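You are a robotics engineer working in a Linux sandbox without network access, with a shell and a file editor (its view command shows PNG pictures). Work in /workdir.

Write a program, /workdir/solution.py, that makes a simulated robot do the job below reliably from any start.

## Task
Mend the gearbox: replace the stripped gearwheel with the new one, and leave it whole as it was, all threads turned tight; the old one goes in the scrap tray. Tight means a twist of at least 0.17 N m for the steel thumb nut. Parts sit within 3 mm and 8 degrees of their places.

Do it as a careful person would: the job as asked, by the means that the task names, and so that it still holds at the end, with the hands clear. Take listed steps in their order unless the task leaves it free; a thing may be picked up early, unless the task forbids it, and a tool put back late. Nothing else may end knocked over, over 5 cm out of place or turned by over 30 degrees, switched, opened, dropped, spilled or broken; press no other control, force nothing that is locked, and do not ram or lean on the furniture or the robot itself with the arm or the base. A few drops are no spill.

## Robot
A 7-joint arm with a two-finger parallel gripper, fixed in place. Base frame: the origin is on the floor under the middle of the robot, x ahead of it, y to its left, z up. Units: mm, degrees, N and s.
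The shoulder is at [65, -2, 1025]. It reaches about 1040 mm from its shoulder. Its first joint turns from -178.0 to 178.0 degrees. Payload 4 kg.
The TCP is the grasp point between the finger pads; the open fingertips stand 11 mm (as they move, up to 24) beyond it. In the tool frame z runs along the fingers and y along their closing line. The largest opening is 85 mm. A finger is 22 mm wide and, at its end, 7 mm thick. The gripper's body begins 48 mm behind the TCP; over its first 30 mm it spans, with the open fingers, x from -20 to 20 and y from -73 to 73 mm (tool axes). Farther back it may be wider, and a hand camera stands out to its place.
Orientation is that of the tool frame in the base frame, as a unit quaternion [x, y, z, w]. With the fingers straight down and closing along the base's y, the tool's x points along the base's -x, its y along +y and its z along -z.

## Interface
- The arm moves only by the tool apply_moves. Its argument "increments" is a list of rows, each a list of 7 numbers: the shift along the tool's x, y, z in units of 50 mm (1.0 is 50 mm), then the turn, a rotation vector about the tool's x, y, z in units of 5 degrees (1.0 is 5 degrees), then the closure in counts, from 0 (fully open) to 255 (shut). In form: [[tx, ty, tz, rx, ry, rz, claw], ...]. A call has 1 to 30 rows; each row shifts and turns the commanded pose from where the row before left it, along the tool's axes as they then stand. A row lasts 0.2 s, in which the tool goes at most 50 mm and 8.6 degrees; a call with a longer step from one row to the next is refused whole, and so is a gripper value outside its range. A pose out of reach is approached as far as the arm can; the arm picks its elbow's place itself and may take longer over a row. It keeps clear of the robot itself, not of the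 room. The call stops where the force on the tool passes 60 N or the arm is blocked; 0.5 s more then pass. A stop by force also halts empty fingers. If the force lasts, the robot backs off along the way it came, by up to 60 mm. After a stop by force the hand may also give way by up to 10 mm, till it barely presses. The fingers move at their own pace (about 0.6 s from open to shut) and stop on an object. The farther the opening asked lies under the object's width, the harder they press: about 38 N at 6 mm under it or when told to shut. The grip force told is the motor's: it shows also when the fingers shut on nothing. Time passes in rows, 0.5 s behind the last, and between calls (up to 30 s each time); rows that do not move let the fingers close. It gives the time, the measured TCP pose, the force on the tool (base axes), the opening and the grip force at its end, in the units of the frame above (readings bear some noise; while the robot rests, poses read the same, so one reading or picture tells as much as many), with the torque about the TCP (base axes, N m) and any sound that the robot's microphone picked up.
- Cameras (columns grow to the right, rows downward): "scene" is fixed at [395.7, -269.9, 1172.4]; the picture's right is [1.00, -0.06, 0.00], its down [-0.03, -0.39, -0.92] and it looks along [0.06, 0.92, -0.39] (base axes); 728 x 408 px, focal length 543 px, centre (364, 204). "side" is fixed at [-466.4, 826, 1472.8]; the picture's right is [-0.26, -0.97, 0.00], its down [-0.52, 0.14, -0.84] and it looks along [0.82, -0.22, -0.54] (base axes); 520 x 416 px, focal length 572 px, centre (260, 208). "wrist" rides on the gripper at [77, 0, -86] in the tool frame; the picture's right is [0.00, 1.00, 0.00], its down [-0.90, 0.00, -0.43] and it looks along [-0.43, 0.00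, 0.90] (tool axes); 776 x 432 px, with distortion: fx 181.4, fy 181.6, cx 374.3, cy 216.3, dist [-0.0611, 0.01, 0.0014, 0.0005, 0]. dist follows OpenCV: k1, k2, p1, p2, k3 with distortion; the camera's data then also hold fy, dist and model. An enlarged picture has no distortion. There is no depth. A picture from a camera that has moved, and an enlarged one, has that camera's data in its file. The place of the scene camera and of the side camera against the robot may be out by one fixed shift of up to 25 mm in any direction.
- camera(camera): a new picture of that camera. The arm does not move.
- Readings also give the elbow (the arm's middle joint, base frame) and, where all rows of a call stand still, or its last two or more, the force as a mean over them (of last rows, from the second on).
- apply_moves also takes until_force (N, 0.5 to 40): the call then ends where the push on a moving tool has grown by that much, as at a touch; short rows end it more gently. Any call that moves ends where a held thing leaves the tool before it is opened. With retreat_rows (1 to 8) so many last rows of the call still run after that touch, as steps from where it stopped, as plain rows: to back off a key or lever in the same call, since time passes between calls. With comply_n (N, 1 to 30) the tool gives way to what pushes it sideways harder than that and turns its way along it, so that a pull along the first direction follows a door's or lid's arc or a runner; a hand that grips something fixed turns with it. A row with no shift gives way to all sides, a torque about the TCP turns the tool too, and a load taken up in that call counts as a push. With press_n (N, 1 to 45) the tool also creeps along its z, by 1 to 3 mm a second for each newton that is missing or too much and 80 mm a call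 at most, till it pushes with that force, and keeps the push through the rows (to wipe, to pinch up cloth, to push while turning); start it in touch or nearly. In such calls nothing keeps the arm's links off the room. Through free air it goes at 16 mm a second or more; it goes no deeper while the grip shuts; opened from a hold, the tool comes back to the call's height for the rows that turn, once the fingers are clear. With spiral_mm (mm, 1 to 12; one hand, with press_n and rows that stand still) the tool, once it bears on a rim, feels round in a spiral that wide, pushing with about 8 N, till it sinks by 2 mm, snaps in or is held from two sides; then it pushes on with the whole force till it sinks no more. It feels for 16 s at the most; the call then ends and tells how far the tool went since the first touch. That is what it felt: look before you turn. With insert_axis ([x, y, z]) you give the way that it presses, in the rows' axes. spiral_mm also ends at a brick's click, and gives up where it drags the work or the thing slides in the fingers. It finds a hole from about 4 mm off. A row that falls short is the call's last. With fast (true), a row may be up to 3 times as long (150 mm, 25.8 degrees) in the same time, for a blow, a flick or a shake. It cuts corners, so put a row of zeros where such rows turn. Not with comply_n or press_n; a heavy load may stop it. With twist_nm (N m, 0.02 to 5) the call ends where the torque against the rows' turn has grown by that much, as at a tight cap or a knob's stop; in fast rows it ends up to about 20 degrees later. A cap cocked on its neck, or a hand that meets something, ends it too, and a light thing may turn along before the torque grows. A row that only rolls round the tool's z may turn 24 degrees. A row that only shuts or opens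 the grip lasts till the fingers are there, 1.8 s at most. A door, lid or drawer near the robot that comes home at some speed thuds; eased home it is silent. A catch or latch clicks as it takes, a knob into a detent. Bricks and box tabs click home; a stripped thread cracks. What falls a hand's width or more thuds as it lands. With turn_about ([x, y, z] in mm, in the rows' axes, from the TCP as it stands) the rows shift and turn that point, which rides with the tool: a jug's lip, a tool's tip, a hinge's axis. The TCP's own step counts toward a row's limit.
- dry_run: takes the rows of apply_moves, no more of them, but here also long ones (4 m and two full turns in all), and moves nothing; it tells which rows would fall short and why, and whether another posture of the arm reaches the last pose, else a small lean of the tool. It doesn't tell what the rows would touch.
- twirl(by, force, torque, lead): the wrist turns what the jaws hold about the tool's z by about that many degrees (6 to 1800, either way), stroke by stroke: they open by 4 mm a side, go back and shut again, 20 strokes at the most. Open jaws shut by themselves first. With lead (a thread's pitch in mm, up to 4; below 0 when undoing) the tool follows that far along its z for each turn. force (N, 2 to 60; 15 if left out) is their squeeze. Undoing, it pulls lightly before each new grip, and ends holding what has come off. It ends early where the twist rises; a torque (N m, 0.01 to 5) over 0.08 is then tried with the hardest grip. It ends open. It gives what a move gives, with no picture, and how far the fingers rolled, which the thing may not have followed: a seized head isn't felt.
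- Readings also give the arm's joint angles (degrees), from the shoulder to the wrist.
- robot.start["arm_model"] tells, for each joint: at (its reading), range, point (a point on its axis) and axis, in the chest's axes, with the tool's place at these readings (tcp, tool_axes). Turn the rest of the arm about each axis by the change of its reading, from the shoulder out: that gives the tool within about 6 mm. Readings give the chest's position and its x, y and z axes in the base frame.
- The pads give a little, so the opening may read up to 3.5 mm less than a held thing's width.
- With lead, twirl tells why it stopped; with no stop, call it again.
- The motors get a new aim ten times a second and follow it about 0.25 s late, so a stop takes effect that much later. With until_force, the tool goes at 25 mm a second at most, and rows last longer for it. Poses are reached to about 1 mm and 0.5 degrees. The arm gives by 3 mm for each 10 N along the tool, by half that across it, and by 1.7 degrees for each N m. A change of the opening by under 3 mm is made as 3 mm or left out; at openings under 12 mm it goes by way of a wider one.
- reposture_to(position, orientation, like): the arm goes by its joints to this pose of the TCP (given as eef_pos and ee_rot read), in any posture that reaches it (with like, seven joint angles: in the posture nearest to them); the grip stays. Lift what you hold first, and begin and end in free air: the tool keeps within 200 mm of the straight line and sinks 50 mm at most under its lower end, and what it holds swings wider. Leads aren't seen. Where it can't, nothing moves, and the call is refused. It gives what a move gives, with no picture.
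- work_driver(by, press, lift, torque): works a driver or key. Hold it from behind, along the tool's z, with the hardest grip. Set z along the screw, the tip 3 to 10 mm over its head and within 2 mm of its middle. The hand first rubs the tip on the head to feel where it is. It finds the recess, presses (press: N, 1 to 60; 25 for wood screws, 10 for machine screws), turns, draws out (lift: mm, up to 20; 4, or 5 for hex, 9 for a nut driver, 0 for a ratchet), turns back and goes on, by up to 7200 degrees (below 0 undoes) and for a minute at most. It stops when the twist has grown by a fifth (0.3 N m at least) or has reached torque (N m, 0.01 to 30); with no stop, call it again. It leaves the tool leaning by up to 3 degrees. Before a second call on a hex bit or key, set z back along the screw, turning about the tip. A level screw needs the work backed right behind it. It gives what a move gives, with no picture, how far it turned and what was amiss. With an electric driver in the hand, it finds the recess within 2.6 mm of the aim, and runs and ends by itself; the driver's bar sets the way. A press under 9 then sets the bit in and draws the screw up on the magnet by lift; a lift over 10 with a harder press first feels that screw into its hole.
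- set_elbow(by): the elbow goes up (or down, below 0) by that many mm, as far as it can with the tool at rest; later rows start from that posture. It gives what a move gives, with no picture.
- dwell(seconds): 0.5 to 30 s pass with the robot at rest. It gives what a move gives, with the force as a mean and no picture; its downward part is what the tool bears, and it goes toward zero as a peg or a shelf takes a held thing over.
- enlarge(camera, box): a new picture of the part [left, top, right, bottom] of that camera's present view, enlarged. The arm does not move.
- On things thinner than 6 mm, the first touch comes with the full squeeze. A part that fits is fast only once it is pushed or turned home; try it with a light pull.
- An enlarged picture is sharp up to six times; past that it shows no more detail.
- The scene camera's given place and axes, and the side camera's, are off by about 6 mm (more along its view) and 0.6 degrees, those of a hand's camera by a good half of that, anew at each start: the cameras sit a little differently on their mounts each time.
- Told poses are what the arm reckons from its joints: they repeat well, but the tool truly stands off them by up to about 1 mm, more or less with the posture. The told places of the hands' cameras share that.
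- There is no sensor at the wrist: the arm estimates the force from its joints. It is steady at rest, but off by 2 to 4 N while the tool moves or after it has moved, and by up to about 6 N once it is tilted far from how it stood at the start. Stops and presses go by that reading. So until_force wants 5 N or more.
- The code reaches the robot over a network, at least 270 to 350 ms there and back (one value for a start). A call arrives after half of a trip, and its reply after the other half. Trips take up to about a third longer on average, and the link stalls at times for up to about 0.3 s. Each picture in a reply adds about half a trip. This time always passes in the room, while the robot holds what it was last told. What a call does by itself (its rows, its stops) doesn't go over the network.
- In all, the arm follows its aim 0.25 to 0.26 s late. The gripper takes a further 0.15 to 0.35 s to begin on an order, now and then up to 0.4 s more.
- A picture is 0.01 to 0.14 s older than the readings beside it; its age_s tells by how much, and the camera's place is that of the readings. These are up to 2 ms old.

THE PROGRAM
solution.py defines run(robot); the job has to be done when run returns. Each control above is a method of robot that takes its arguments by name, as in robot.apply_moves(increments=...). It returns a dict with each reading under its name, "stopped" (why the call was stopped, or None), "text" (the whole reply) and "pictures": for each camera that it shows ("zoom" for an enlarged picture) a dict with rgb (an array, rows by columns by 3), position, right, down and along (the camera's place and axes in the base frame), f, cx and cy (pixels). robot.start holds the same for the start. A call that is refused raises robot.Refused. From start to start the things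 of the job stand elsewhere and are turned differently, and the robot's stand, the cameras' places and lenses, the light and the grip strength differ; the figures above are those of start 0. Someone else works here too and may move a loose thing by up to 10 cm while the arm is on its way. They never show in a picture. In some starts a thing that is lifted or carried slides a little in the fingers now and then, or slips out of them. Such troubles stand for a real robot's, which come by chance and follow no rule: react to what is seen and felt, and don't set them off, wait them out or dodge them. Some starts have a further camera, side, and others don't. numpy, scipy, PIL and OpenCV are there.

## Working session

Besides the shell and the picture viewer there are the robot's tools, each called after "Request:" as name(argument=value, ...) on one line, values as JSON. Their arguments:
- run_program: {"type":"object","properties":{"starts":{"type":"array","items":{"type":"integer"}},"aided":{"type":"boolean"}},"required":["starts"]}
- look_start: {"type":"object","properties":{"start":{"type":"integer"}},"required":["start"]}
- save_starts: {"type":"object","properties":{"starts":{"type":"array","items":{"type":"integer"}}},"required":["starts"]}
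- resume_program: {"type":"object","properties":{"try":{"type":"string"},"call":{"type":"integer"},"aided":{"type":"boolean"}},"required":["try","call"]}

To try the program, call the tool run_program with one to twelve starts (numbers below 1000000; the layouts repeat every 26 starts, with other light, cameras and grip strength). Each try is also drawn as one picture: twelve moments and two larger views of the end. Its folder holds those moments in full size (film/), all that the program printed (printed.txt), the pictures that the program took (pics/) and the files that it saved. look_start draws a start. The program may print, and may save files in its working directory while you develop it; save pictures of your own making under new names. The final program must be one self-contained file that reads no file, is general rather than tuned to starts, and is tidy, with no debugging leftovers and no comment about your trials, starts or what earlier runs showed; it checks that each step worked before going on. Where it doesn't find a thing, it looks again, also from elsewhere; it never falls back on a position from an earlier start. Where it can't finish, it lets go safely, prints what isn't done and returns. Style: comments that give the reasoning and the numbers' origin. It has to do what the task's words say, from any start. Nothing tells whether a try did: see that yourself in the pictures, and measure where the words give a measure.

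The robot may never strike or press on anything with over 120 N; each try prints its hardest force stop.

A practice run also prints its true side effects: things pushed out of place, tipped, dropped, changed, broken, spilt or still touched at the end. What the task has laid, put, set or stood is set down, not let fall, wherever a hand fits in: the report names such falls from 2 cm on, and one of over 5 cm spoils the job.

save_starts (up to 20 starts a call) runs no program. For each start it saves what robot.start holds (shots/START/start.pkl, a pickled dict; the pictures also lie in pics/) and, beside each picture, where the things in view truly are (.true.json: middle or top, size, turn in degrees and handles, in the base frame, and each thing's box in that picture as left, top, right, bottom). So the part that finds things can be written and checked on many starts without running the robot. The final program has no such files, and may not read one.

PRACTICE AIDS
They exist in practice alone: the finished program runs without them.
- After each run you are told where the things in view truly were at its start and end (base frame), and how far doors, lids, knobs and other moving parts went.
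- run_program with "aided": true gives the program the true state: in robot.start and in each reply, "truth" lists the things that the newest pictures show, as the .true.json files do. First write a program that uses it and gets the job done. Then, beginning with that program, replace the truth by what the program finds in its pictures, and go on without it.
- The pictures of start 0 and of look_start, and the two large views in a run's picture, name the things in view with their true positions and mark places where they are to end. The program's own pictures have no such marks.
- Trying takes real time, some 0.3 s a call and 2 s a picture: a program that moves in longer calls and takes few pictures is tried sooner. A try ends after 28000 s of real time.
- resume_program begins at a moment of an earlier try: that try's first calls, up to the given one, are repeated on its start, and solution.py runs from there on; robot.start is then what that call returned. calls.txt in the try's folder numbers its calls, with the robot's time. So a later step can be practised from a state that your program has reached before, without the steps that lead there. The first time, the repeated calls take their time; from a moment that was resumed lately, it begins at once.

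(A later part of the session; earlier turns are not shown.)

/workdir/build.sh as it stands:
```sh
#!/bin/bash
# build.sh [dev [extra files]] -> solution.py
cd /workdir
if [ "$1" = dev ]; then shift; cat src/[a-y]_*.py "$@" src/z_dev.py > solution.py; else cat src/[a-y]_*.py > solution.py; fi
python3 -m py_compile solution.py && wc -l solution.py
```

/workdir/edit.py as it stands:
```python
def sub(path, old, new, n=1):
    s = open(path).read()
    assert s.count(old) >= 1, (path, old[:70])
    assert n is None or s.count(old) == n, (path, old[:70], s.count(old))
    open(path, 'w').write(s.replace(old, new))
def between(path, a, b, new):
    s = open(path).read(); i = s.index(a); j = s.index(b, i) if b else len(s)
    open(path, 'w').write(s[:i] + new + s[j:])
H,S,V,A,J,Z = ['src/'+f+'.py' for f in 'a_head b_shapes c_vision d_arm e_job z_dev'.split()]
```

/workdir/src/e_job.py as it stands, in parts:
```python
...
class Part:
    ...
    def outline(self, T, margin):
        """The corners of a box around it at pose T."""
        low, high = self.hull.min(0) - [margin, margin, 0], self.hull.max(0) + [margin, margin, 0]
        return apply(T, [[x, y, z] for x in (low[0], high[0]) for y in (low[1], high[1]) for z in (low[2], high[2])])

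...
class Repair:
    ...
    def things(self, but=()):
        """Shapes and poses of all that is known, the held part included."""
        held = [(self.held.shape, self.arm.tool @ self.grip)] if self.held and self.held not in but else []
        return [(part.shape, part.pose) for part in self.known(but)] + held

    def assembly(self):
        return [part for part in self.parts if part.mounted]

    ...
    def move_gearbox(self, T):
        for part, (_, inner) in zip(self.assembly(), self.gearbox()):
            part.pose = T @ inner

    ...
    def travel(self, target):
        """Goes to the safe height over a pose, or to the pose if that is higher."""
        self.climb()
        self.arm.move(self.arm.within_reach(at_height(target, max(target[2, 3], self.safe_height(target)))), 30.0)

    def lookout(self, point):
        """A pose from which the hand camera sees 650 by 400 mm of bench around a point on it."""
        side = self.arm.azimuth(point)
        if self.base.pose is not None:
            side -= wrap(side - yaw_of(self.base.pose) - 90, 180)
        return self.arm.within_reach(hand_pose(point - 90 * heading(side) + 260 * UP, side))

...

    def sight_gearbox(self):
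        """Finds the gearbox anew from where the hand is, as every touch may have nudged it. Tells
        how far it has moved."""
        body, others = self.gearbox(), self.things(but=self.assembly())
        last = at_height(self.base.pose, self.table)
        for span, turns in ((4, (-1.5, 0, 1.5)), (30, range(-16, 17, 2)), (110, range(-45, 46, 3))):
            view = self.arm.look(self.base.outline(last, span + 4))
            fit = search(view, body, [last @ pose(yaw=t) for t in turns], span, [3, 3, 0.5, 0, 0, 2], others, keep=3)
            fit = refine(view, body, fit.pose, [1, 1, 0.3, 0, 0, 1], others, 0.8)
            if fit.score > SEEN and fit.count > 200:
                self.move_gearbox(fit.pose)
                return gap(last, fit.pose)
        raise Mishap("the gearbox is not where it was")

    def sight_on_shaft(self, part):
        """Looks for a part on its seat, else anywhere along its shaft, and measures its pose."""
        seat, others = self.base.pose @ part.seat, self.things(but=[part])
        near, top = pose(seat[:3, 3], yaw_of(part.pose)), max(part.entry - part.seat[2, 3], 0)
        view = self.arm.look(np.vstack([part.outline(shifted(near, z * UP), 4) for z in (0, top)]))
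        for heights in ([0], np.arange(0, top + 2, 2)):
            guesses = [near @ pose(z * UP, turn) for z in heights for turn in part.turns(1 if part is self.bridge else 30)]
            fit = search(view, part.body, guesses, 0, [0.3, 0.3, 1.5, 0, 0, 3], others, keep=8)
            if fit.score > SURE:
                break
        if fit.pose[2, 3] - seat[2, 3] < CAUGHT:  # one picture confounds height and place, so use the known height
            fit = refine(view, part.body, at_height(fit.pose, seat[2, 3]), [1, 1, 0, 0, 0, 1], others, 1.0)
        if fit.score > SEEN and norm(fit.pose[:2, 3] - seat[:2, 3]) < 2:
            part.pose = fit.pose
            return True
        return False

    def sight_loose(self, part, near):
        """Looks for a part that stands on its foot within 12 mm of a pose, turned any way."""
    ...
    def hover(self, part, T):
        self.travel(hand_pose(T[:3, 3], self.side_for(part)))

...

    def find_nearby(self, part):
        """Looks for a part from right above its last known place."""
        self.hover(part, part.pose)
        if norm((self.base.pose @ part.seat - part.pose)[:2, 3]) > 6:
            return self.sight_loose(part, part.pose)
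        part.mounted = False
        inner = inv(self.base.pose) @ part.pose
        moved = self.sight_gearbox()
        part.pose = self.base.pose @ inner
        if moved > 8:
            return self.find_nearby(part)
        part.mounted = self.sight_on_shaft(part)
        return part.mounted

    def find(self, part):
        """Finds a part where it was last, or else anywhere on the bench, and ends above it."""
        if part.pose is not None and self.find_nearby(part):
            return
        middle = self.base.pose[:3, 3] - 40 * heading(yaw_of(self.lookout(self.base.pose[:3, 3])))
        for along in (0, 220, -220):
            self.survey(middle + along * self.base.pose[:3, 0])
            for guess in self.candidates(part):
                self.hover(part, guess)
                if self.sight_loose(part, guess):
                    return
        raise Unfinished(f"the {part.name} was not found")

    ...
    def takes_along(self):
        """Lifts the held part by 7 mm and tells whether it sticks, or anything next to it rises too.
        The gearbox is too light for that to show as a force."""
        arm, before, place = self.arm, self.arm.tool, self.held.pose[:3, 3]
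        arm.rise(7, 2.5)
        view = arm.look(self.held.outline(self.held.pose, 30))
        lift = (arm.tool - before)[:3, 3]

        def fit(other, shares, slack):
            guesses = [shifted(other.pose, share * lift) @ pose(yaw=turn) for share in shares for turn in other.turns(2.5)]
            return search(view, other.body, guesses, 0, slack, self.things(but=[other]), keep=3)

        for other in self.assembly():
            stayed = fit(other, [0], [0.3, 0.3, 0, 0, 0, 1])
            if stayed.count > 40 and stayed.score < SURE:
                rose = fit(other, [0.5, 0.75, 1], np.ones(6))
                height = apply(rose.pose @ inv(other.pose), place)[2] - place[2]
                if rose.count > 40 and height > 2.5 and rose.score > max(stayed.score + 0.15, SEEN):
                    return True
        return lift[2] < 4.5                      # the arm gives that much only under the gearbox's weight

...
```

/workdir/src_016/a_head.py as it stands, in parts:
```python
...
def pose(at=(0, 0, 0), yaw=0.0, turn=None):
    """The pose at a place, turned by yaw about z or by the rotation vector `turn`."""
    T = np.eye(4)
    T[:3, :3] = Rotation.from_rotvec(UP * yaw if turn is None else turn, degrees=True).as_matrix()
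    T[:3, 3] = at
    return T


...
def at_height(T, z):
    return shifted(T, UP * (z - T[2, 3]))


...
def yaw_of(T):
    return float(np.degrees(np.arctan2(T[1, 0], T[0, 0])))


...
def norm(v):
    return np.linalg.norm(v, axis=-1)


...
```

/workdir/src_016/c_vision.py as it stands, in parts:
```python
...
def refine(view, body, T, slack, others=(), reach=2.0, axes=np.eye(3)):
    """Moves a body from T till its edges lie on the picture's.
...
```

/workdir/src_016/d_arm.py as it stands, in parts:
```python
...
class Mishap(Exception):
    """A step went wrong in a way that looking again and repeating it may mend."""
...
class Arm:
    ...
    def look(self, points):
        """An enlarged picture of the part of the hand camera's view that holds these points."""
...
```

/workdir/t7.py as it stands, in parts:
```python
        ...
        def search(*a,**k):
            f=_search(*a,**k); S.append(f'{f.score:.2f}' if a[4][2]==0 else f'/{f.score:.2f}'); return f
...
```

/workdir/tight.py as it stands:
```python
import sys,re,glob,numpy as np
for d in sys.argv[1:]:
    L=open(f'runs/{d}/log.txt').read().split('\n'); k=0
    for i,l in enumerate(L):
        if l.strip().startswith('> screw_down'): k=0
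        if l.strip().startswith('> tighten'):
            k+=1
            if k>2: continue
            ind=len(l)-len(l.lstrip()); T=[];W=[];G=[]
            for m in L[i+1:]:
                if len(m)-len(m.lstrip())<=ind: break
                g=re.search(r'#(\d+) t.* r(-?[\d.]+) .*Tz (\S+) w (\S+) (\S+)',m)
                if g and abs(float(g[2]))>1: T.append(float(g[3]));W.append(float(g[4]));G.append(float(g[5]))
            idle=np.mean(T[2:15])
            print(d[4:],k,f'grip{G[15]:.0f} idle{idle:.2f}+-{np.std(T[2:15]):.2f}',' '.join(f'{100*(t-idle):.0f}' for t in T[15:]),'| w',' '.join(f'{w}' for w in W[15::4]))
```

```bash
cd /workdir && python3 - <<'EOF'
exec(open('edit.py').read())
sub(J, 'rose.score > max(stayed.score + 0.15, SEEN)', 'rose.score > max(stayed.score + 0.22, SEEN)')
between(J, '    def sight_gearbox(self):', '    def sight_on_shaft', '''    def sight_gearbox(self, but=None):
        """Finds the gearbox anew, as every touch may have nudged it: from where the hand is, else
        from higher up. The part `but` is no guide to it. Tells how far it has moved."""
        last = at_height(self.base.pose, self.table)
        guides = [part for part in self.assembly() if part is not but]
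        body, others = [(part.shape, inv(self.base.pose) @ part.pose) for part in guides], self.things(but=guides)
        for span, turns in ((4, (-1.5, 0, 1.5)), (30, range(-16, 17, 2)), (110, range(-45, 46, 3))):
            if span > 100:
                self.travel(self.lookout(last[:3, 3]))
            view = self.arm.look(self.base.outline(last, span + 4))
            fit = search(view, body, [last @ pose(yaw=t) for t in turns], span, [3, 3, 0.5, 0, 0, 2], others, keep=3)
            fit = refine(view, body, fit.pose, [1, 1, 0.3, 0, 0, 1], others, 0.8)
            if fit.score > SEEN and fit.count > 200:
                self.move_gearbox(fit.pose)
                return gap(last, fit.pose)
        raise Mishap("the gearbox is not where it was")

''')
sub(J, '''            fit = refine(view, part.body, at_height(fit.pose, seat[2, 3]), [1, 1, 0, 0, 0, 1], others, 1.0)
''', '''            home = refine(view, part.body, at_height(fit.pose, seat[2, 3]), [1, 1, 0, 0, 0, 1], others, 1.0)
            fit = home if home.score > fit.score - 0.1 else fit
''')
between(J, '    def find_nearby(self, part):', '    def find(self, part):', '''    def find_nearby(self, part):
        """Looks for a part from right above its last known place."""
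        self.hover(part, part.pose)
        seat = (self.base.pose @ part.seat)[:3, 3]
        if norm(seat[:2] - part.pose[:2, 3]) > 6:
            return self.sight_loose(part, part.pose)
        part.pose, part.mounted = pose(seat, yaw_of(part.pose)), True
        if self.sight_gearbox(but=part) > 8:
            return self.find_nearby(part)
        part.mounted = self.sight_on_shaft(part)
        return part.mounted

''')
EOF
./build.sh dev; cat slips.py; python3 slips.py 016 | cut -c1-200 | head -20
```

```text
1446 solution.py
import sys,re,glob
for d in sorted(glob.glob(f'runs/{sys.argv[1]}_start*')):
    L=[re.sub(' +',' ',l.strip()) for l in open(d+'/log.txt')]
    for i,l in enumerate(L):
        if l.startswith('!! Mishap it slipped'):
            st=[m for m in L[:i] if m.startswith('> shift')][-1]; print(d[5:],st[:60])
            for m in [m for m in L[:i] if re.match(r'#\d+ t',m)][-2:]: print('   ',re.sub(r' F .*j7 \S+','',m)[:150])
            key=[k for k in ('nut','bridge','crank','spacer','output','gearwheel') if k in st][0]
            print('    before',[m for m in L[:i] if m.startswith('TRUE') and key in m][-1:],'\n    after',[m for m in L[i:] if m.startswith('TRUE') and key in m][:1])
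016_start1 > shift thumb nut at the output end park on_bench [rt 399]
    #157 t414.0 n3 d[ 0.01 0.02 -13.62] r0.0 {'until_force': 12} pos [525.7, 405.5, 842.1]
    #158 t415.9 n4 d[-47.17 -31.75 -0.14] r30.4 pos [565.5, 365.1, 842.8] stopped in row 4: the held thing left the tool; the commanded pose is now the me
    before ['TRUE steel thumb nut (525.0, 406.0, 809.0) -165.0 0 [802.0, 816.0]'] 
    after ['TRUE steel thumb nut (594.0, 414.0, 747.0) 55.0 0 [740.0, 754.0]']
016_start4 > shift thumb nut at the crank end mount seated [rt 1220]
    #672 t1362.2 n1 d[-2.27 0.01 0.06] r0.4 pos [424.1, 506.0, 854.9]
    #673 t1363.9 n3 d[-0.6 0.17 14.81] r-0.0 {'until_force': 10} pos [422.5, 507.0, 843.7] stopped in row 3: the held thing left the tool; the commanded p
    before ['TRUE steel thumb nut (560.0, 370.0, 796.0) 126.0 4 [788.0, 804.0]'] 
    after ['TRUE steel thumb nut (418.0, 515.0, 798.0) 16.0 0 [791.0, 805.0]']
016_start8 > shift bridge park on_bench [rt 606]
    #175 t442.5 n3 d[-0. -0.01 -7. ] r0.0 pos [493.7, 366.3, 815.2]
    #177 t444.7 n6 d[ -0.01 -0.04 -25.17] r-0.0 {'until_force': 12} pos [493.6, 366.9, 834.7] stopped in row 5: the held thing left the tool; the commande
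    before ['TRUE gear bridge (494.0, 366.0, 797.0) -45.0 0 [791.0, 803.0]'] 
    after []
```

Request:
run_program(starts=[2,7,8,16,17,18,20,21,23,24,25,15], aided=true)

```text
start 2: the program ran to its end; ended at 1169 s after 531 calls; force stops 0; side effects: none; picture: runs/018_start2/film.png
truly, at the start (base frame, mm): drive pinion middle [534.0, 467.0, 778.0], turned -45.0 degrees; gearwheel middle [677.0, 273.0, 750.0], turned 40.0 degrees; output gear middle [594.0, 407.0, 778.0], turned -45.0 degrees; gear bridge middle [564.0, 437.0, 790.0], turned -45.0 degrees; crank wheel middle [534.0, 467.0, 812.0], turned -45.0 degrees; steel thumb nut middle [497.0, 504.0, 796.0], turned -45.0 degrees; steel thumb nut middle [631.0, 370.0, 796.0], turned -45.0 degrees; stripped gearwheel middle [566.0, 439.0, 762.0], turned -45.0 degrees; scrap top [421.0, 599.0, 744.0], turned -45.0 degrees; roller cheek middle [161.0, 713.0, 750.0], turned -32.0 degrees
truly, at the end (base frame, mm): drive pinion middle [535.0, 467.0, 778.0], turned -44.0 degrees; gearwheel middle [564.0, 437.0, 762.0], turned 135.0 degrees; output gear middle [594.0, 407.0, 778.0], turned -45.0 degrees; gear bridge middle [565.0, 437.0, 790.0], turned -45.0 degrees; crank wheel middle [535.0, 467.0, 812.0], turned -44.0 degrees; steel thumb nut middle [497.0, 504.0, 796.0], turned -57.0 degrees; steel thumb nut middle [631.0, 369.0, 796.0], turned 124.0 degrees; stripped gearwheel middle [417.0, 592.0, 754.0], turned -45.0 degrees; scrap top [421.0, 599.0, 744.0], turned -45.0 degrees; scrap tray middle [421.0, 599.0, 754.0], turned -45.0 degrees; gearbox base middle [564.0, 437.0, 769.0], turned -45.0 degrees; gearbox leaflet middle [705.0, 658.0, 873.0], turned -41.0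 degrees; roller cheek middle [161.0, 713.0, 750.0], turned -32.0 degrees
The gearbox is mended.

start 7: the program ran to its end; ended at 1208 s after 543 calls; force stops 0; side effects: none; picture: runs/018_start7/film.png
truly, at the start (base frame, mm): drive pinion middle [499.0, 432.0, 778.0], turned -45.0 degrees; gearwheel middle [531.0, 228.0, 750.0], turned -173.0 degrees; output gear middle [559.0, 372.0, 778.0], turned -45.0 degrees; gear bridge middle [529.0, 402.0, 790.0], turned -45.0 degrees; crank wheel middle [499.0, 432.0, 812.0], turned -45.0 degrees; steel thumb nut middle [462.0, 469.0, 796.0], turned -45.0 degrees; steel thumb nut middle [596.0, 334.0, 796.0], turned -45.0 degrees; stripped gearwheel middle [530.0, 403.0, 762.0], turned -45.0 degrees; scrap top [322.0, 589.0, 744.0], turned -28.0 degrees
truly, at the end (base frame, mm): drive pinion middle [498.0, 432.0, 778.0], turned -45.0 degrees; gearwheel middle [529.0, 402.0, 762.0], turned 135.0 degrees; output gear middle [558.0, 372.0, 778.0], turned -45.0 degrees; gear bridge middle [528.0, 401.0, 790.0], turned -45.0 degrees; crank wheel middle [498.0, 432.0, 812.0], turned -44.0 degrees; steel thumb nut middle [461.0, 469.0, 796.0], turned -85.0 degrees; steel thumb nut middle [596.0, 334.0, 796.0], turned 124.0 degrees; stripped gearwheel middle [319.0, 581.0, 754.0], turned -45.0 degrees; scrap top [322.0, 589.0, 744.0], turned -28.0 degrees; scrap tray middle [322.0, 589.0, 754.0], turned -28.0 degrees; roller cheek middle [125.0, 677.0, 750.0], turned -32.0 degrees; gearbox base middle [528.0, 402.0, 769.0], turned -45.0 degrees; yellow t-shirt middle [356.0, 959.0, 775.0], its own corners (two of the hem, then the upper outer ends) [[331.0, 899.0, 741.0], [333.0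, 968.0, 741.0], [438.0, 1025.0, 741.0], [400.0, 948.0, 741.0]], the middle of its top edge [382.0, 954.0, 817.0], 17% lying open
bridge: the fingers stand 32 mm apart, not 38; trying again
The gearbox is mended.

start 8: the program ran to its end; ended at 1152 s after 525 calls; force stops 0; side effects: none; picture: runs/018_start8/film.png
truly, at the start (base frame, mm): drive pinion middle [464.0, 396.0, 778.0], turned -45.0 degrees; gearwheel middle [646.0, 127.0, 750.0], turned -133.0 degrees; output gear middle [524.0, 336.0, 778.0], turned -45.0 degrees; gear bridge middle [494.0, 366.0, 790.0], turned -45.0 degrees; crank wheel middle [464.0, 396.0, 812.0], turned -45.0 degrees; steel thumb nut middle [426.0, 433.0, 796.0], turned -45.0 degrees; steel thumb nut middle [561.0, 299.0, 796.0], turned -45.0 degrees; stripped gearwheel middle [495.0, 368.0, 762.0], turned -45.0 degrees; scrap top [285.0, 522.0, 744.0], turned -71.0 degrees
truly, at the end (base frame, mm): drive pinion middle [463.0, 396.0, 778.0], turned -45.0 degrees; gearwheel middle [493.0, 366.0, 762.0], turned -45.0 degrees; output gear middle [523.0, 336.0, 778.0], turned -45.0 degrees; gear bridge middle [493.0, 367.0, 790.0], turned -45.0 degrees; crank wheel middle [463.0, 397.0, 812.0], turned -44.0 degrees; steel thumb nut middle [426.0, 434.0, 796.0], turned -26.0 degrees; steel thumb nut middle [560.0, 299.0, 796.0], turned 123.0 degrees; stripped gearwheel middle [283.0, 515.0, 754.0], turned -45.0 degrees; scrap top [285.0, 522.0, 744.0], turned -71.0 degrees; scrap tray middle [285.0, 522.0, 754.0], turned -71.0 degrees; roller cheek middle [90.0, 642.0, 750.0], turned -32.0 degrees; gearbox base middle [493.0, 366.0, 769.0], turned -45.0 degrees
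The gearbox is mended.

start 16: the program ran to its end; ended at 1148 s after 514 calls; force stops 0; side effects: none; picture: runs/018_start16/film.png
truly, at the start (base frame, mm): drive pinion middle [428.0, 502.0, 778.0], turned -45.0 degrees; gearwheel middle [549.0, 279.0, 750.0], turned 98.0 degrees; output gear middle [488.0, 442.0, 778.0], turned -45.0 degrees; gear bridge middle [458.0, 472.0, 790.0], turned -45.0 degrees; crank wheel middle [428.0, 502.0, 812.0], turned -45.0 degrees; steel thumb nut middle [391.0, 540.0, 796.0], turned -45.0 degrees; steel thumb nut middle [525.0, 405.0, 796.0], turned -45.0 degrees; stripped gearwheel middle [460.0, 474.0, 762.0], turned -45.0 degrees; scrap top [290.0, 637.0, 744.0], turned -55.0 degrees; gearbox base middle [458.0, 472.0, 769.0], turned -45.0 degrees; scrap tray middle [290.0, 637.0, 754.0], turned -55.0 degrees
truly, at the end (base frame, mm): drive pinion middle [428.0, 502.0, 778.0], turned -45.0 degrees; gearwheel middle [458.0, 472.0, 762.0], turned 135.0 degrees; output gear middle [488.0, 442.0, 778.0], turned -45.0 degrees; gear bridge middle [458.0, 472.0, 790.0], turned -45.0 degrees; crank wheel middle [428.0, 502.0, 812.0], turned -44.0 degrees; steel thumb nut middle [391.0, 540.0, 796.0], turned -93.0 degrees; steel thumb nut middle [525.0, 405.0, 796.0], turned 119.0 degrees; stripped gearwheel middle [289.0, 629.0, 754.0], turned -45.0 degrees; scrap top [290.0, 637.0, 744.0], turned -55.0 degrees; scrap tray middle [290.0, 637.0, 754.0], turned -55.0 degrees; gearbox base middle [458.0, 472.0, 769.0], turned -45.0 degrees; roller cheek middle [55.0, 748.0, 750.0], turned -32.0 degrees; gearbox leaflet middle [671.0, 632.0, 873.0], turned -36.0 degrees
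truly, parts that move: drum vacuum switch turns from -7 (shut) to 7 (open) degrees: -7 at the start, -7 to -7 on the way, -7 at the end
The gearbox is mended.

start 17: the program ran to its end; ended at 1113 s after 521 calls; force stops 0; side effects: none; picture: runs/018_start17/film.png
truly, at the start (base frame, mm): drive pinion middle [428.0, 502.0, 778.0], turned -45.0 degrees; gearwheel middle [552.0, 223.0, 750.0], turned -36.0 degrees; output gear middle [488.0, 442.0, 778.0], turned -45.0 degrees; gear bridge middle [458.0, 472.0, 790.0], turned -45.0 degrees; crank wheel middle [428.0, 502.0, 812.0], turned -45.0 degrees; steel thumb nut middle [391.0, 540.0, 796.0], turned -45.0 degrees; steel thumb nut middle [525.0, 405.0, 796.0], turned -45.0 degrees; stripped gearwheel middle [460.0, 474.0, 762.0], turned -45.0 degrees; scrap top [246.0, 704.0, 744.0], turned -53.0 degrees
truly, at the end (base frame, mm): drive pinion middle [429.0, 503.0, 778.0], turned -45.0 degrees; gearwheel middle [459.0, 472.0, 762.0], turned -45.0 degrees; output gear middle [489.0, 442.0, 778.0], turned -45.0 degrees; gear bridge middle [459.0, 472.0, 790.0], turned -45.0 degrees; crank wheel middle [429.0, 503.0, 812.0], turned -44.0 degrees; steel thumb nut middle [392.0, 539.0, 796.0], turned -59.0 degrees; steel thumb nut middle [526.0, 405.0, 796.0], turned 120.0 degrees; stripped gearwheel middle [244.0, 695.0, 754.0], turned -45.0 degrees; scrap top [246.0, 704.0, 744.0], turned -53.0 degrees; scrap tray middle [246.0, 704.0, 754.0], turned -53.0 degrees; roller cheek middle [55.0, 748.0, 750.0], turned -32.0 degrees; gearbox base middle [459.0, 472.0, 769.0], turned -45.0 degrees
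The gearbox is mended.

start 18: the program ran to its end; ended at 1158 s after 533 calls; force stops 0; side effects: none; picture: runs/018_start18/film.png
truly, at the start (base frame, mm): drive pinion middle [428.0, 432.0, 778.0], turned -45.0 degrees; gearwheel middle [640.0, 230.0, 750.0], turned 7.0 degrees; output gear middle [488.0, 372.0, 778.0], turned -45.0 degrees; gear bridge middle [458.0, 402.0, 790.0], turned -45.0 degrees; crank wheel middle [428.0, 432.0, 812.0], turned -45.0 degrees; steel thumb nut middle [391.0, 469.0, 796.0], turned -45.0 degrees; steel thumb nut middle [525.0, 334.0, 796.0], turned -45.0 degrees; stripped gearwheel middle [460.0, 403.0, 762.0], turned -45.0 degrees; scrap top [256.0, 508.0, 744.0], turned -31.0 degrees; roller cheek middle [55.0, 677.0, 750.0], turned -32.0 degrees; scrap tray middle [256.0, 508.0, 754.0], turned -31.0 degrees
truly, at the end (base frame, mm): drive pinion middle [428.0, 431.0, 778.0], turned -45.0 degrees; gearwheel middle [458.0, 401.0, 762.0], turned 134.0 degrees; output gear middle [488.0, 370.0, 778.0], turned -46.0 degrees; gear bridge middle [458.0, 401.0, 790.0], turned -45.0 degrees; crank wheel middle [428.0, 431.0, 812.0], turned -45.0 degrees; steel thumb nut middle [391.0, 468.0, 796.0], turned -29.0 degrees; steel thumb nut middle [524.0, 333.0, 796.0], turned 154.0 degrees; stripped gearwheel middle [253.0, 501.0, 754.0], turned -45.0 degrees; scrap top [256.0, 508.0, 744.0], turned -31.0 degrees; scrap tray middle [256.0, 508.0, 754.0], turned -31.0 degrees; gearbox base middle [458.0, 400.0, 769.0], turned -45.0 degrees; roller cheek middle [55.0, 677.0, 750.0], turned -32.0 degrees
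The gearbox is mended.

start 20: the program ran to its end; ended at 1149 s after 527 calls; force stops 0; side effects: none; picture: runs/018_start20/film.png
truly, at the start (base frame, mm): drive pinion middle [357.0, 432.0, 778.0], turned -45.0 degrees; gearwheel middle [488.0, 229.0, 750.0], turned 14.0 degrees; output gear middle [418.0, 372.0, 778.0], turned -45.0 degrees; gear bridge middle [387.0, 402.0, 790.0], turned -45.0 degrees; crank wheel middle [357.0, 432.0, 812.0], turned -45.0 degrees; steel thumb nut middle [320.0, 469.0, 796.0], turned -45.0 degrees; steel thumb nut middle [455.0, 334.0, 796.0], turned -45.0 degrees; stripped gearwheel middle [389.0, 403.0, 762.0], turned -45.0 degrees; scrap top [214.0, 540.0, 744.0], turned -66.0 degrees; scrap tray middle [214.0, 540.0, 754.0], turned -66.0 degrees; roller cheek middle [-16.0, 677.0, 750.0], turned -32.0 degrees; gearbox base middle [387.0, 402.0, 769.0], turned -45.0 degrees
truly, at the end (base frame, mm): drive pinion middle [357.0, 431.0, 778.0], turned -45.0 degrees; gearwheel middle [387.0, 401.0, 762.0], turned 135.0 degrees; output gear middle [417.0, 371.0, 778.0], turned -45.0 degrees; gear bridge middle [387.0, 401.0, 790.0], turned -45.0 degrees; crank wheel middle [357.0, 432.0, 812.0], turned -45.0 degrees; steel thumb nut middle [320.0, 469.0, 796.0], turned -87.0 degrees; steel thumb nut middle [453.0, 333.0, 796.0], turned 126.0 degrees; stripped gearwheel middle [212.0, 532.0, 754.0], turned -45.0 degrees; scrap top [214.0, 540.0, 744.0], turned -66.0 degrees; scrap tray middle [214.0, 540.0, 754.0], turned -66.0 degrees; gearbox base middle [387.0, 401.0, 769.0], turned -45.0 degrees; roller cheek middle [-16.0, 677.0, 750.0], turned -32.0 degrees; gearbox leaflet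 middle [526.0, 678.0, 873.0], turned -42.0 degrees
The gearbox is mended.

start 21: the program ran to its end; ended at 513 s after 194 calls; force stops 0; side effects: none; picture: runs/018_start21/film.png
truly, at the start (base frame, mm): drive pinion middle [499.0, 502.0, 778.0], turned -45.0 degrees; gearwheel middle [622.0, 259.0, 750.0], turned 143.0 degrees; output gear middle [559.0, 442.0, 778.0], turned -45.0 degrees; gear bridge middle [529.0, 472.0, 790.0], turned -45.0 degrees; crank wheel middle [499.0, 502.0, 812.0], turned -45.0 degrees; steel thumb nut middle [462.0, 540.0, 796.0], turned -45.0 degrees; steel thumb nut middle [596.0, 405.0, 796.0], turned -45.0 degrees; stripped gearwheel middle [530.0, 474.0, 762.0], turned -45.0 degrees; scrap top [395.0, 610.0, 744.0], turned -123.0 degrees; scrap tray middle [395.0, 610.0, 754.0], turned -123.0 degrees
truly, at the end (base frame, mm): drive pinion middle [499.0, 502.0, 778.0], turned -45.0 degrees; gearwheel middle [622.0, 259.0, 750.0], turned 143.0 degrees; shaft spacer middle [529.0, 472.0, 778.0], turned -45.0 degrees; output gear middle [559.0, 442.0, 778.0], turned -45.0 degrees; gear bridge middle [482.0, 421.0, 752.0], turned -58.0 degrees; crank wheel middle [382.0, 439.0, 761.0], turned -97.0 degrees; steel thumb nut middle [390.0, 475.0, 747.0], turned -45.0 degrees; steel thumb nut middle [637.0, 364.0, 747.0], turned 165.0 degrees; stripped gearwheel middle [530.0, 474.0, 762.0], turned -45.0 degrees; scrap top [395.0, 610.0, 744.0], turned -123.0 degrees; gearbox base middle [529.0, 472.0, 769.0], turned -45.0 degrees; scrap tray middle [395.0, 610.0, 754.0], turned -123.0 degrees; gearbox leaflet middle [667.0, 719.0, 873.0], turned -32.0 degrees
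bridge: it slipped out of the fingers; trying again
Stopped: the bridge was not found. Not done: take off the bridge; take off the spacer; take off the output gear; lay the stripped gearwheel in the tray; fit the new gearwheel; fit the output gear; fit the spacer; fit the bridge; fit the thumb nut at the output end; fit the thumb nut at the crank end; fit the crank wheel; see that the stripped gearwheel is still in the tray.

start 23: the program ran to its end; ended at 1177 s after 529 calls; force stops 0; side effects: none; picture: runs/018_start23/film.png
truly, at the start (base frame, mm): drive pinion middle [464.0, 467.0, 778.0], turned -45.0 degrees; gearwheel middle [689.0, 212.0, 750.0], turned -117.0 degrees; output gear middle [524.0, 407.0, 778.0], turned -45.0 degrees; gear bridge middle [494.0, 437.0, 790.0], turned -45.0 degrees; crank wheel middle [464.0, 467.0, 812.0], turned -45.0 degrees; steel thumb nut middle [426.0, 504.0, 796.0], turned -45.0 degrees; steel thumb nut middle [561.0, 370.0, 796.0], turned -45.0 degrees; stripped gearwheel middle [495.0, 439.0, 762.0], turned -45.0 degrees; scrap top [274.0, 554.0, 744.0], turned -43.0 degrees; scrap tray middle [274.0, 554.0, 754.0], turned -43.0 degrees; gearbox base middle [494.0, 437.0, 769.0], turned -45.0 degrees
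truly, at the end (base frame, mm): drive pinion middle [464.0, 467.0, 778.0], turned -46.0 degrees; gearwheel middle [494.0, 437.0, 762.0], turned -45.0 degrees; output gear middle [524.0, 407.0, 778.0], turned -45.0 degrees; gear bridge middle [493.0, 437.0, 790.0], turned -45.0 degrees; crank wheel middle [464.0, 467.0, 812.0], turned -45.0 degrees; steel thumb nut middle [427.0, 504.0, 796.0], turned -55.0 degrees; steel thumb nut middle [561.0, 369.0, 796.0], turned 126.0 degrees; stripped gearwheel middle [271.0, 546.0, 754.0], turned -45.0 degrees; scrap top [274.0, 554.0, 744.0], turned -43.0 degrees; scrap tray middle [274.0, 554.0, 754.0], turned -43.0 degrees; roller cheek middle [90.0, 713.0, 750.0], turned -32.0 degrees; gearbox base middle [494.0, 437.0, 769.0], turned -45.0 degrees; gearbox leaflet middle [616.0, 672.0, 873.0], turned -44.0 degrees
The gearbox is mended.

start 24: the program ran to its end; ended at 1154 s after 548 calls; force stops 0; side effects: none; picture: runs/018_start24/film.png
truly, at the start (base frame, mm): drive pinion middle [464.0, 396.0, 778.0], turned -45.0 degrees; gearwheel middle [594.0, 190.0, 750.0], turned 5.0 degrees; output gear middle [524.0, 336.0, 778.0], turned -45.0 degrees; gear bridge middle [494.0, 366.0, 790.0], turned -45.0 degrees; crank wheel middle [464.0, 396.0, 812.0], turned -45.0 degrees; steel thumb nut middle [426.0, 433.0, 796.0], turned -45.0 degrees; steel thumb nut middle [561.0, 299.0, 796.0], turned -45.0 degrees; stripped gearwheel middle [495.0, 368.0, 762.0], turned -45.0 degrees; scrap top [284.0, 473.0, 744.0], turned -46.0 degrees; scrap tray middle [284.0, 473.0, 754.0], turned -46.0 degrees; gearbox base middle [494.0, 366.0, 769.0], turned -45.0 degrees; roller cheek middle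 [90.0, 642.0, 750.0], turned -32.0 degrees
truly, at the end (base frame, mm): drive pinion middle [463.0, 396.0, 778.0], turned -45.0 degrees; gearwheel middle [493.0, 367.0, 762.0], turned 135.0 degrees; output gear middle [522.0, 336.0, 778.0], turned -45.0 degrees; gear bridge middle [493.0, 367.0, 790.0], turned -46.0 degrees; crank wheel middle [463.0, 397.0, 812.0], turned -45.0 degrees; steel thumb nut middle [426.0, 434.0, 796.0], turned -86.0 degrees; steel thumb nut middle [559.0, 299.0, 796.0], turned 121.0 degrees; stripped gearwheel middle [281.0, 465.0, 754.0], turned -45.0 degrees; scrap top [284.0, 473.0, 744.0], turned -46.0 degrees; scrap tray middle [284.0, 473.0, 754.0], turned -46.0 degrees; gearbox base middle [493.0, 366.0, 769.0], turned -45.0 degrees; roller cheek middle [90.0, 642.0, 750.0], turned -32.0 degrees; gearbox leaflet middle [697.0, 528.0, 873.0], turned -46.0 degrees
The gearbox is mended.

start 25: the program ran to its end; ended at 1151 s after 527 calls; force stops 0; side effects: none; picture: runs/018_start25/film.png
truly, at the start (base frame, mm): drive pinion middle [428.0, 432.0, 778.0], turned -45.0 degrees; gearwheel middle [599.0, 282.0, 750.0], turned 145.0 degrees; output gear middle [488.0, 372.0, 778.0], turned -45.0 degrees; gear bridge middle [458.0, 402.0, 790.0], turned -45.0 degrees; crank wheel middle [428.0, 432.0, 812.0], turned -45.0 degrees; steel thumb nut middle [391.0, 469.0, 796.0], turned -45.0 degrees; steel thumb nut middle [525.0, 334.0, 796.0], turned -45.0 degrees; stripped gearwheel middle [460.0, 403.0, 762.0], turned -45.0 degrees; scrap top [245.0, 579.0, 744.0], turned -26.0 degrees; scrap tray middle [245.0, 579.0, 754.0], turned -26.0 degrees; roller cheek middle [55.0, 677.0,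 750.0], turned -32.0 degrees; gearbox base middle [458.0, 402.0, 769.0], turned -45.0 degrees
truly, at the end (base frame, mm): drive pinion middle [428.0, 431.0, 778.0], turned -45.0 degrees; gearwheel middle [458.0, 401.0, 762.0], turned 135.0 degrees; output gear middle [487.0, 370.0, 778.0], turned -45.0 degrees; gear bridge middle [457.0, 400.0, 790.0], turned -45.0 degrees; crank wheel middle [427.0, 431.0, 812.0], turned -42.0 degrees; steel thumb nut middle [391.0, 469.0, 796.0], turned -56.0 degrees; steel thumb nut middle [524.0, 333.0, 796.0], turned 123.0 degrees; stripped gearwheel middle [243.0, 571.0, 754.0], turned -45.0 degrees; scrap top [245.0, 579.0, 744.0], turned -26.0 degrees; scrap tray middle [245.0, 579.0, 754.0], turned -26.0 degrees; roller cheek middle [55.0, 677.0, 750.0], turned -32.0 degrees; gearbox base middle [457.0, 401.0, 769.0], turned -46.0 degrees; gearbox leaflet middle [574.0, 656.0, 873.0], turned -36.0 degrees; yellow t-shirt middle [285.0, 959.0, 775.0], its own corners (two of the hem, then the upper outer ends) [[260.0, 899.0, 741.0], [262.0, 968.0, 741.0], [367.0, 1025.0, 741.0], [330.0, 948.0, 741.0]], the middle of its top edge [311.0, 954.0, 817.0], 17% lying open
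The gearbox is mended.

start 15: the program ran to its end; ended at 869 s after 410 calls; force stops 0; side effects: none; picture: runs/018_start15/film.png
truly, at the start (base frame, mm): drive pinion middle [428.0, 573.0, 778.0], turned -45.0 degrees; gearwheel middle [626.0, 370.0, 750.0], turned 140.0 degrees; shaft spacer middle [458.0, 543.0, 778.0], turned -45.0 degrees; output gear middle [488.0, 513.0, 778.0], turned -45.0 degrees; gear bridge middle [458.0, 543.0, 790.0], turned -45.0 degrees; crank wheel middle [428.0, 573.0, 812.0], turned -45.0 degrees; steel thumb nut middle [391.0, 610.0, 796.0], turned -45.0 degrees; steel thumb nut middle [525.0, 476.0, 796.0], turned -45.0 degrees; stripped gearwheel middle [460.0, 545.0, 762.0], turned -45.0 degrees; scrap top [245.0, 736.0, 744.0], turned -53.0 degrees
truly, at the end (base frame, mm): drive pinion middle [428.0, 573.0, 778.0], turned -45.0 degrees; gearwheel middle [458.0, 543.0, 762.0], turned 135.0 degrees; shaft spacer middle [458.0, 543.0, 778.0], turned -46.0 degrees; output gear middle [488.0, 513.0, 778.0], turned -45.0 degrees; gear bridge middle [458.0, 543.0, 790.0], turned -45.0 degrees; crank wheel middle [352.0, 497.0, 760.0], turned -35.0 degrees; steel thumb nut middle [340.0, 637.0, 747.0], turned -45.0 degrees; steel thumb nut middle [595.0, 456.0, 747.0], turned 173.0 degrees; stripped gearwheel middle [242.0, 724.0, 754.0], turned -45.0 degrees; scrap top [245.0, 736.0, 744.0], turned -53.0 degrees; gearbox base middle [458.0, 543.0, 769.0], turned -45.0 degrees; gearbox leaflet middle [672.0, 740.0, 873.0], turned -44.0 degrees
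thumb nut at the output end: it slipped out of the fingers; trying again
output gear: the fingers stand 8 mm apart, not 16; trying again
thumb nut at the output end: it is not between the fingers as it should be; trying again
thumb nut at the output end: it is not between the fingers as it should be; trying again
thumb nut at the output end: it is not between the fingers as it should be; trying again
thumb nut at the output end: it is not between the fingers as it should be; trying again
thumb nut at the output end: it is not between the fingers as it should be; trying again
thumb nut at the output end: it is not between the fingers as it should be; trying again
thumb nut at the output end: it is not between the fingers as it should be; trying again
thumb nut at the output end: it is not between the fingers as it should be; trying again
thumb nut at the output end: it is not between the fingers as it should be; trying again
thumb nut at the output end: it is not between the fingers as it should be; trying again
Stopped: the thumb nut at the output end could not be put in its place. Not done: fit the thumb nut at the output end; fit the thumb nut at the crank end; fit the crank wheel; see that the stripped gearwheel is still in the tray.
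```

```bash
cd /workdir
cp -r src src_018; python3 slips.py 018 | cut -c1-200; python3 tight.py $(ls runs | grep ^018) | cut -c1-200; grep -h "TRUE steel" runs/018_start15/log.txt | tail -12
```

```text
018_start15 > shift thumb nut at the output end park on_bench [rt 445]
    #156 t418.1 n3 d[ -0.01 0.04 -13.67] r-0.0 {'until_force': 12} pos [524.6, 476.1, 842.4]
    #157 t421.3 n11 d[-37.88 -36.95 -0.1 ] r89.9 pos [558.1, 428.4, 842.4] stopped in row 11: the held thing left the tool; the commanded pose is now the 
    before ['TRUE steel thumb nut (525.0, 476.0, 808.0) -165.0 0 [801.0, 815.0]'] 
    after ['TRUE steel thumb nut (597.0, 457.0, 747.0) 173.0 180 [740.0, 754.0]']
018_start21 > shift bridge park on_bench [rt 654]
    #176 t463.1 n6 d[ 0.03 -0.01 -25.32] r-0.0 {'until_force': 12} pos [528.2, 472.1, 840.4]
    #177 t464.9 n6 d[ -2.18 -165.96 0.39] r0.2 pos [435.7, 378.6, 840.2] stopped in row 5: the held thing left the tool; the commanded pose is now the mea
    before ['TRUE gear bridge (529.0, 471.0, 797.0) -45.0 0 [790.0, 803.0]'] 
    after ['TRUE gear bridge (482.0, 421.0, 752.0) -58.0 9 [740.0, 765.0]']
start16 1 grip42 idle0.17+-0.09 18 27 36 24 27 23 | w 23.5 23.5
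start16 1 grip42 idle0.10+-0.07 41 52 34 | w 23.5
start17 1 grip36 idle-0.06+-0.05 28 22 20 13 18 11 13 | w 23.9 23.6
start17 1 grip37 idle-0.01+-0.04 15 16 13 7 9 21 28 38 | w 23.9 23.6
start18 1 grip34 idle-0.11+-0.07 12 3 5 0 6 12 16 25 31 22 | w 23.9 23.2 23.6
start18 1 grip34 idle-0.13+-0.07 10 3 6 6 11 6 4 13 17 31 39 | w 23.9 23.6 23.2
start2 1 grip30 idle0.01+-0.07 3 4 14 -3 6 13 17 20 24 14 31 24 33 | w 23.6 23.2 23.6 23.9
start2 1 grip30 idle0.02+-0.09 5 19 5 29 19 20 17 20 14 35 15 7 | w 23.6 23.2 23.6
start20 1 grip22 idle-0.03+-0.06 20 24 22 14 19 31 21 25 23 16 22 7 19 22 | w 23.6 23.6 24.0 23.6
start20 1 grip25 idle-0.06+-0.06 14 -8 5 19 25 37 39 45 | w 23.6 23.2
start23 1 grip28 idle0.07+-0.05 34 24 18 14 9 16 12 16 12 12 -0 -8 -4 3 | w 23.7 23.9 23.9 23.7
start23 1 grip32 idle0.03+-0.06 8 2 5 4 6 10 21 23 32 30 | w 23.9 23.2 23.2
start24 1 grip34 idle0.08+-0.07 30 29 13 22 16 23 37 15 20 14 17 8 15 16 5 24 | w 23.6 23.6 23.9 23.6
start24 1 grip35 idle0.05+-0.08 30 22 22 28 12 16 14 6 11 | w 23.9 23.9 23.2
start25 1 grip31 idle-0.00+-0.03 20 23 20 14 10 9 2 18 21 29 32 | w 24.1 23.8 23.1
start25 1 grip32 idle0.00+-0.05 14 6 7 8 9 7 13 17 27 35 | w 24.1 23.8 23.1
start7 1 grip24 idle0.07+-0.05 17 4 -9 -3 5 18 17 25 15 14 20 19 | w 23.5 23.2 23.5
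start7 1 grip25 idle0.03+-0.04 15 20 12 19 9 11 -1 13 14 11 22 25 29 | w 24.1 23.5 23.2 23.5
start8 1 grip27 idle0.08+-0.06 10 -1 1 -0 7 14 21 18 19 18 21 | w 24.0 23.3 23.5
start8 1 grip26 idle0.07+-0.05 11 14 4 19 15 18 26 34 | w 24.0 23.5
        TRUE steel thumb nut (391.0, 610.0, 796.0) -45.0 0 [789.0, 803.0]
        TRUE steel thumb nut (525.0, 476.0, 796.0) -45.0 0 [789.0, 803.0]
          TRUE steel thumb nut (391.0, 610.0, 802.0) -165.0 0 [795.0, 809.0]
            TRUE steel thumb nut (392.0, 611.0, 808.0) -165.0 0 [801.0, 815.0]
            TRUE steel thumb nut (340.0, 637.0, 747.0) -45.0 0 [740.0, 754.0]
          TRUE steel thumb nut (525.0, 476.0, 802.0) -165.0 0 [795.0, 809.0]
            TRUE steel thumb nut (525.0, 476.0, 808.0) -165.0 0 [801.0, 815.0]
          TRUE steel thumb nut (597.0, 457.0, 747.0) 173.0 180 [740.0, 754.0]
          TRUE steel thumb nut (597.0, 458.0, 747.0) 173.0 180 [740.0, 754.0]
          TRUE steel thumb nut (596.0, 457.0, 747.0) 172.0 180 [740.0, 754.0]
          TRUE steel thumb nut (595.0, 456.0, 747.0) 172.0 179 [740.0, 754.0]
          TRUE steel thumb nut (595.0, 456.0, 747.0) 173.0 180 [740.0, 754.0]
```

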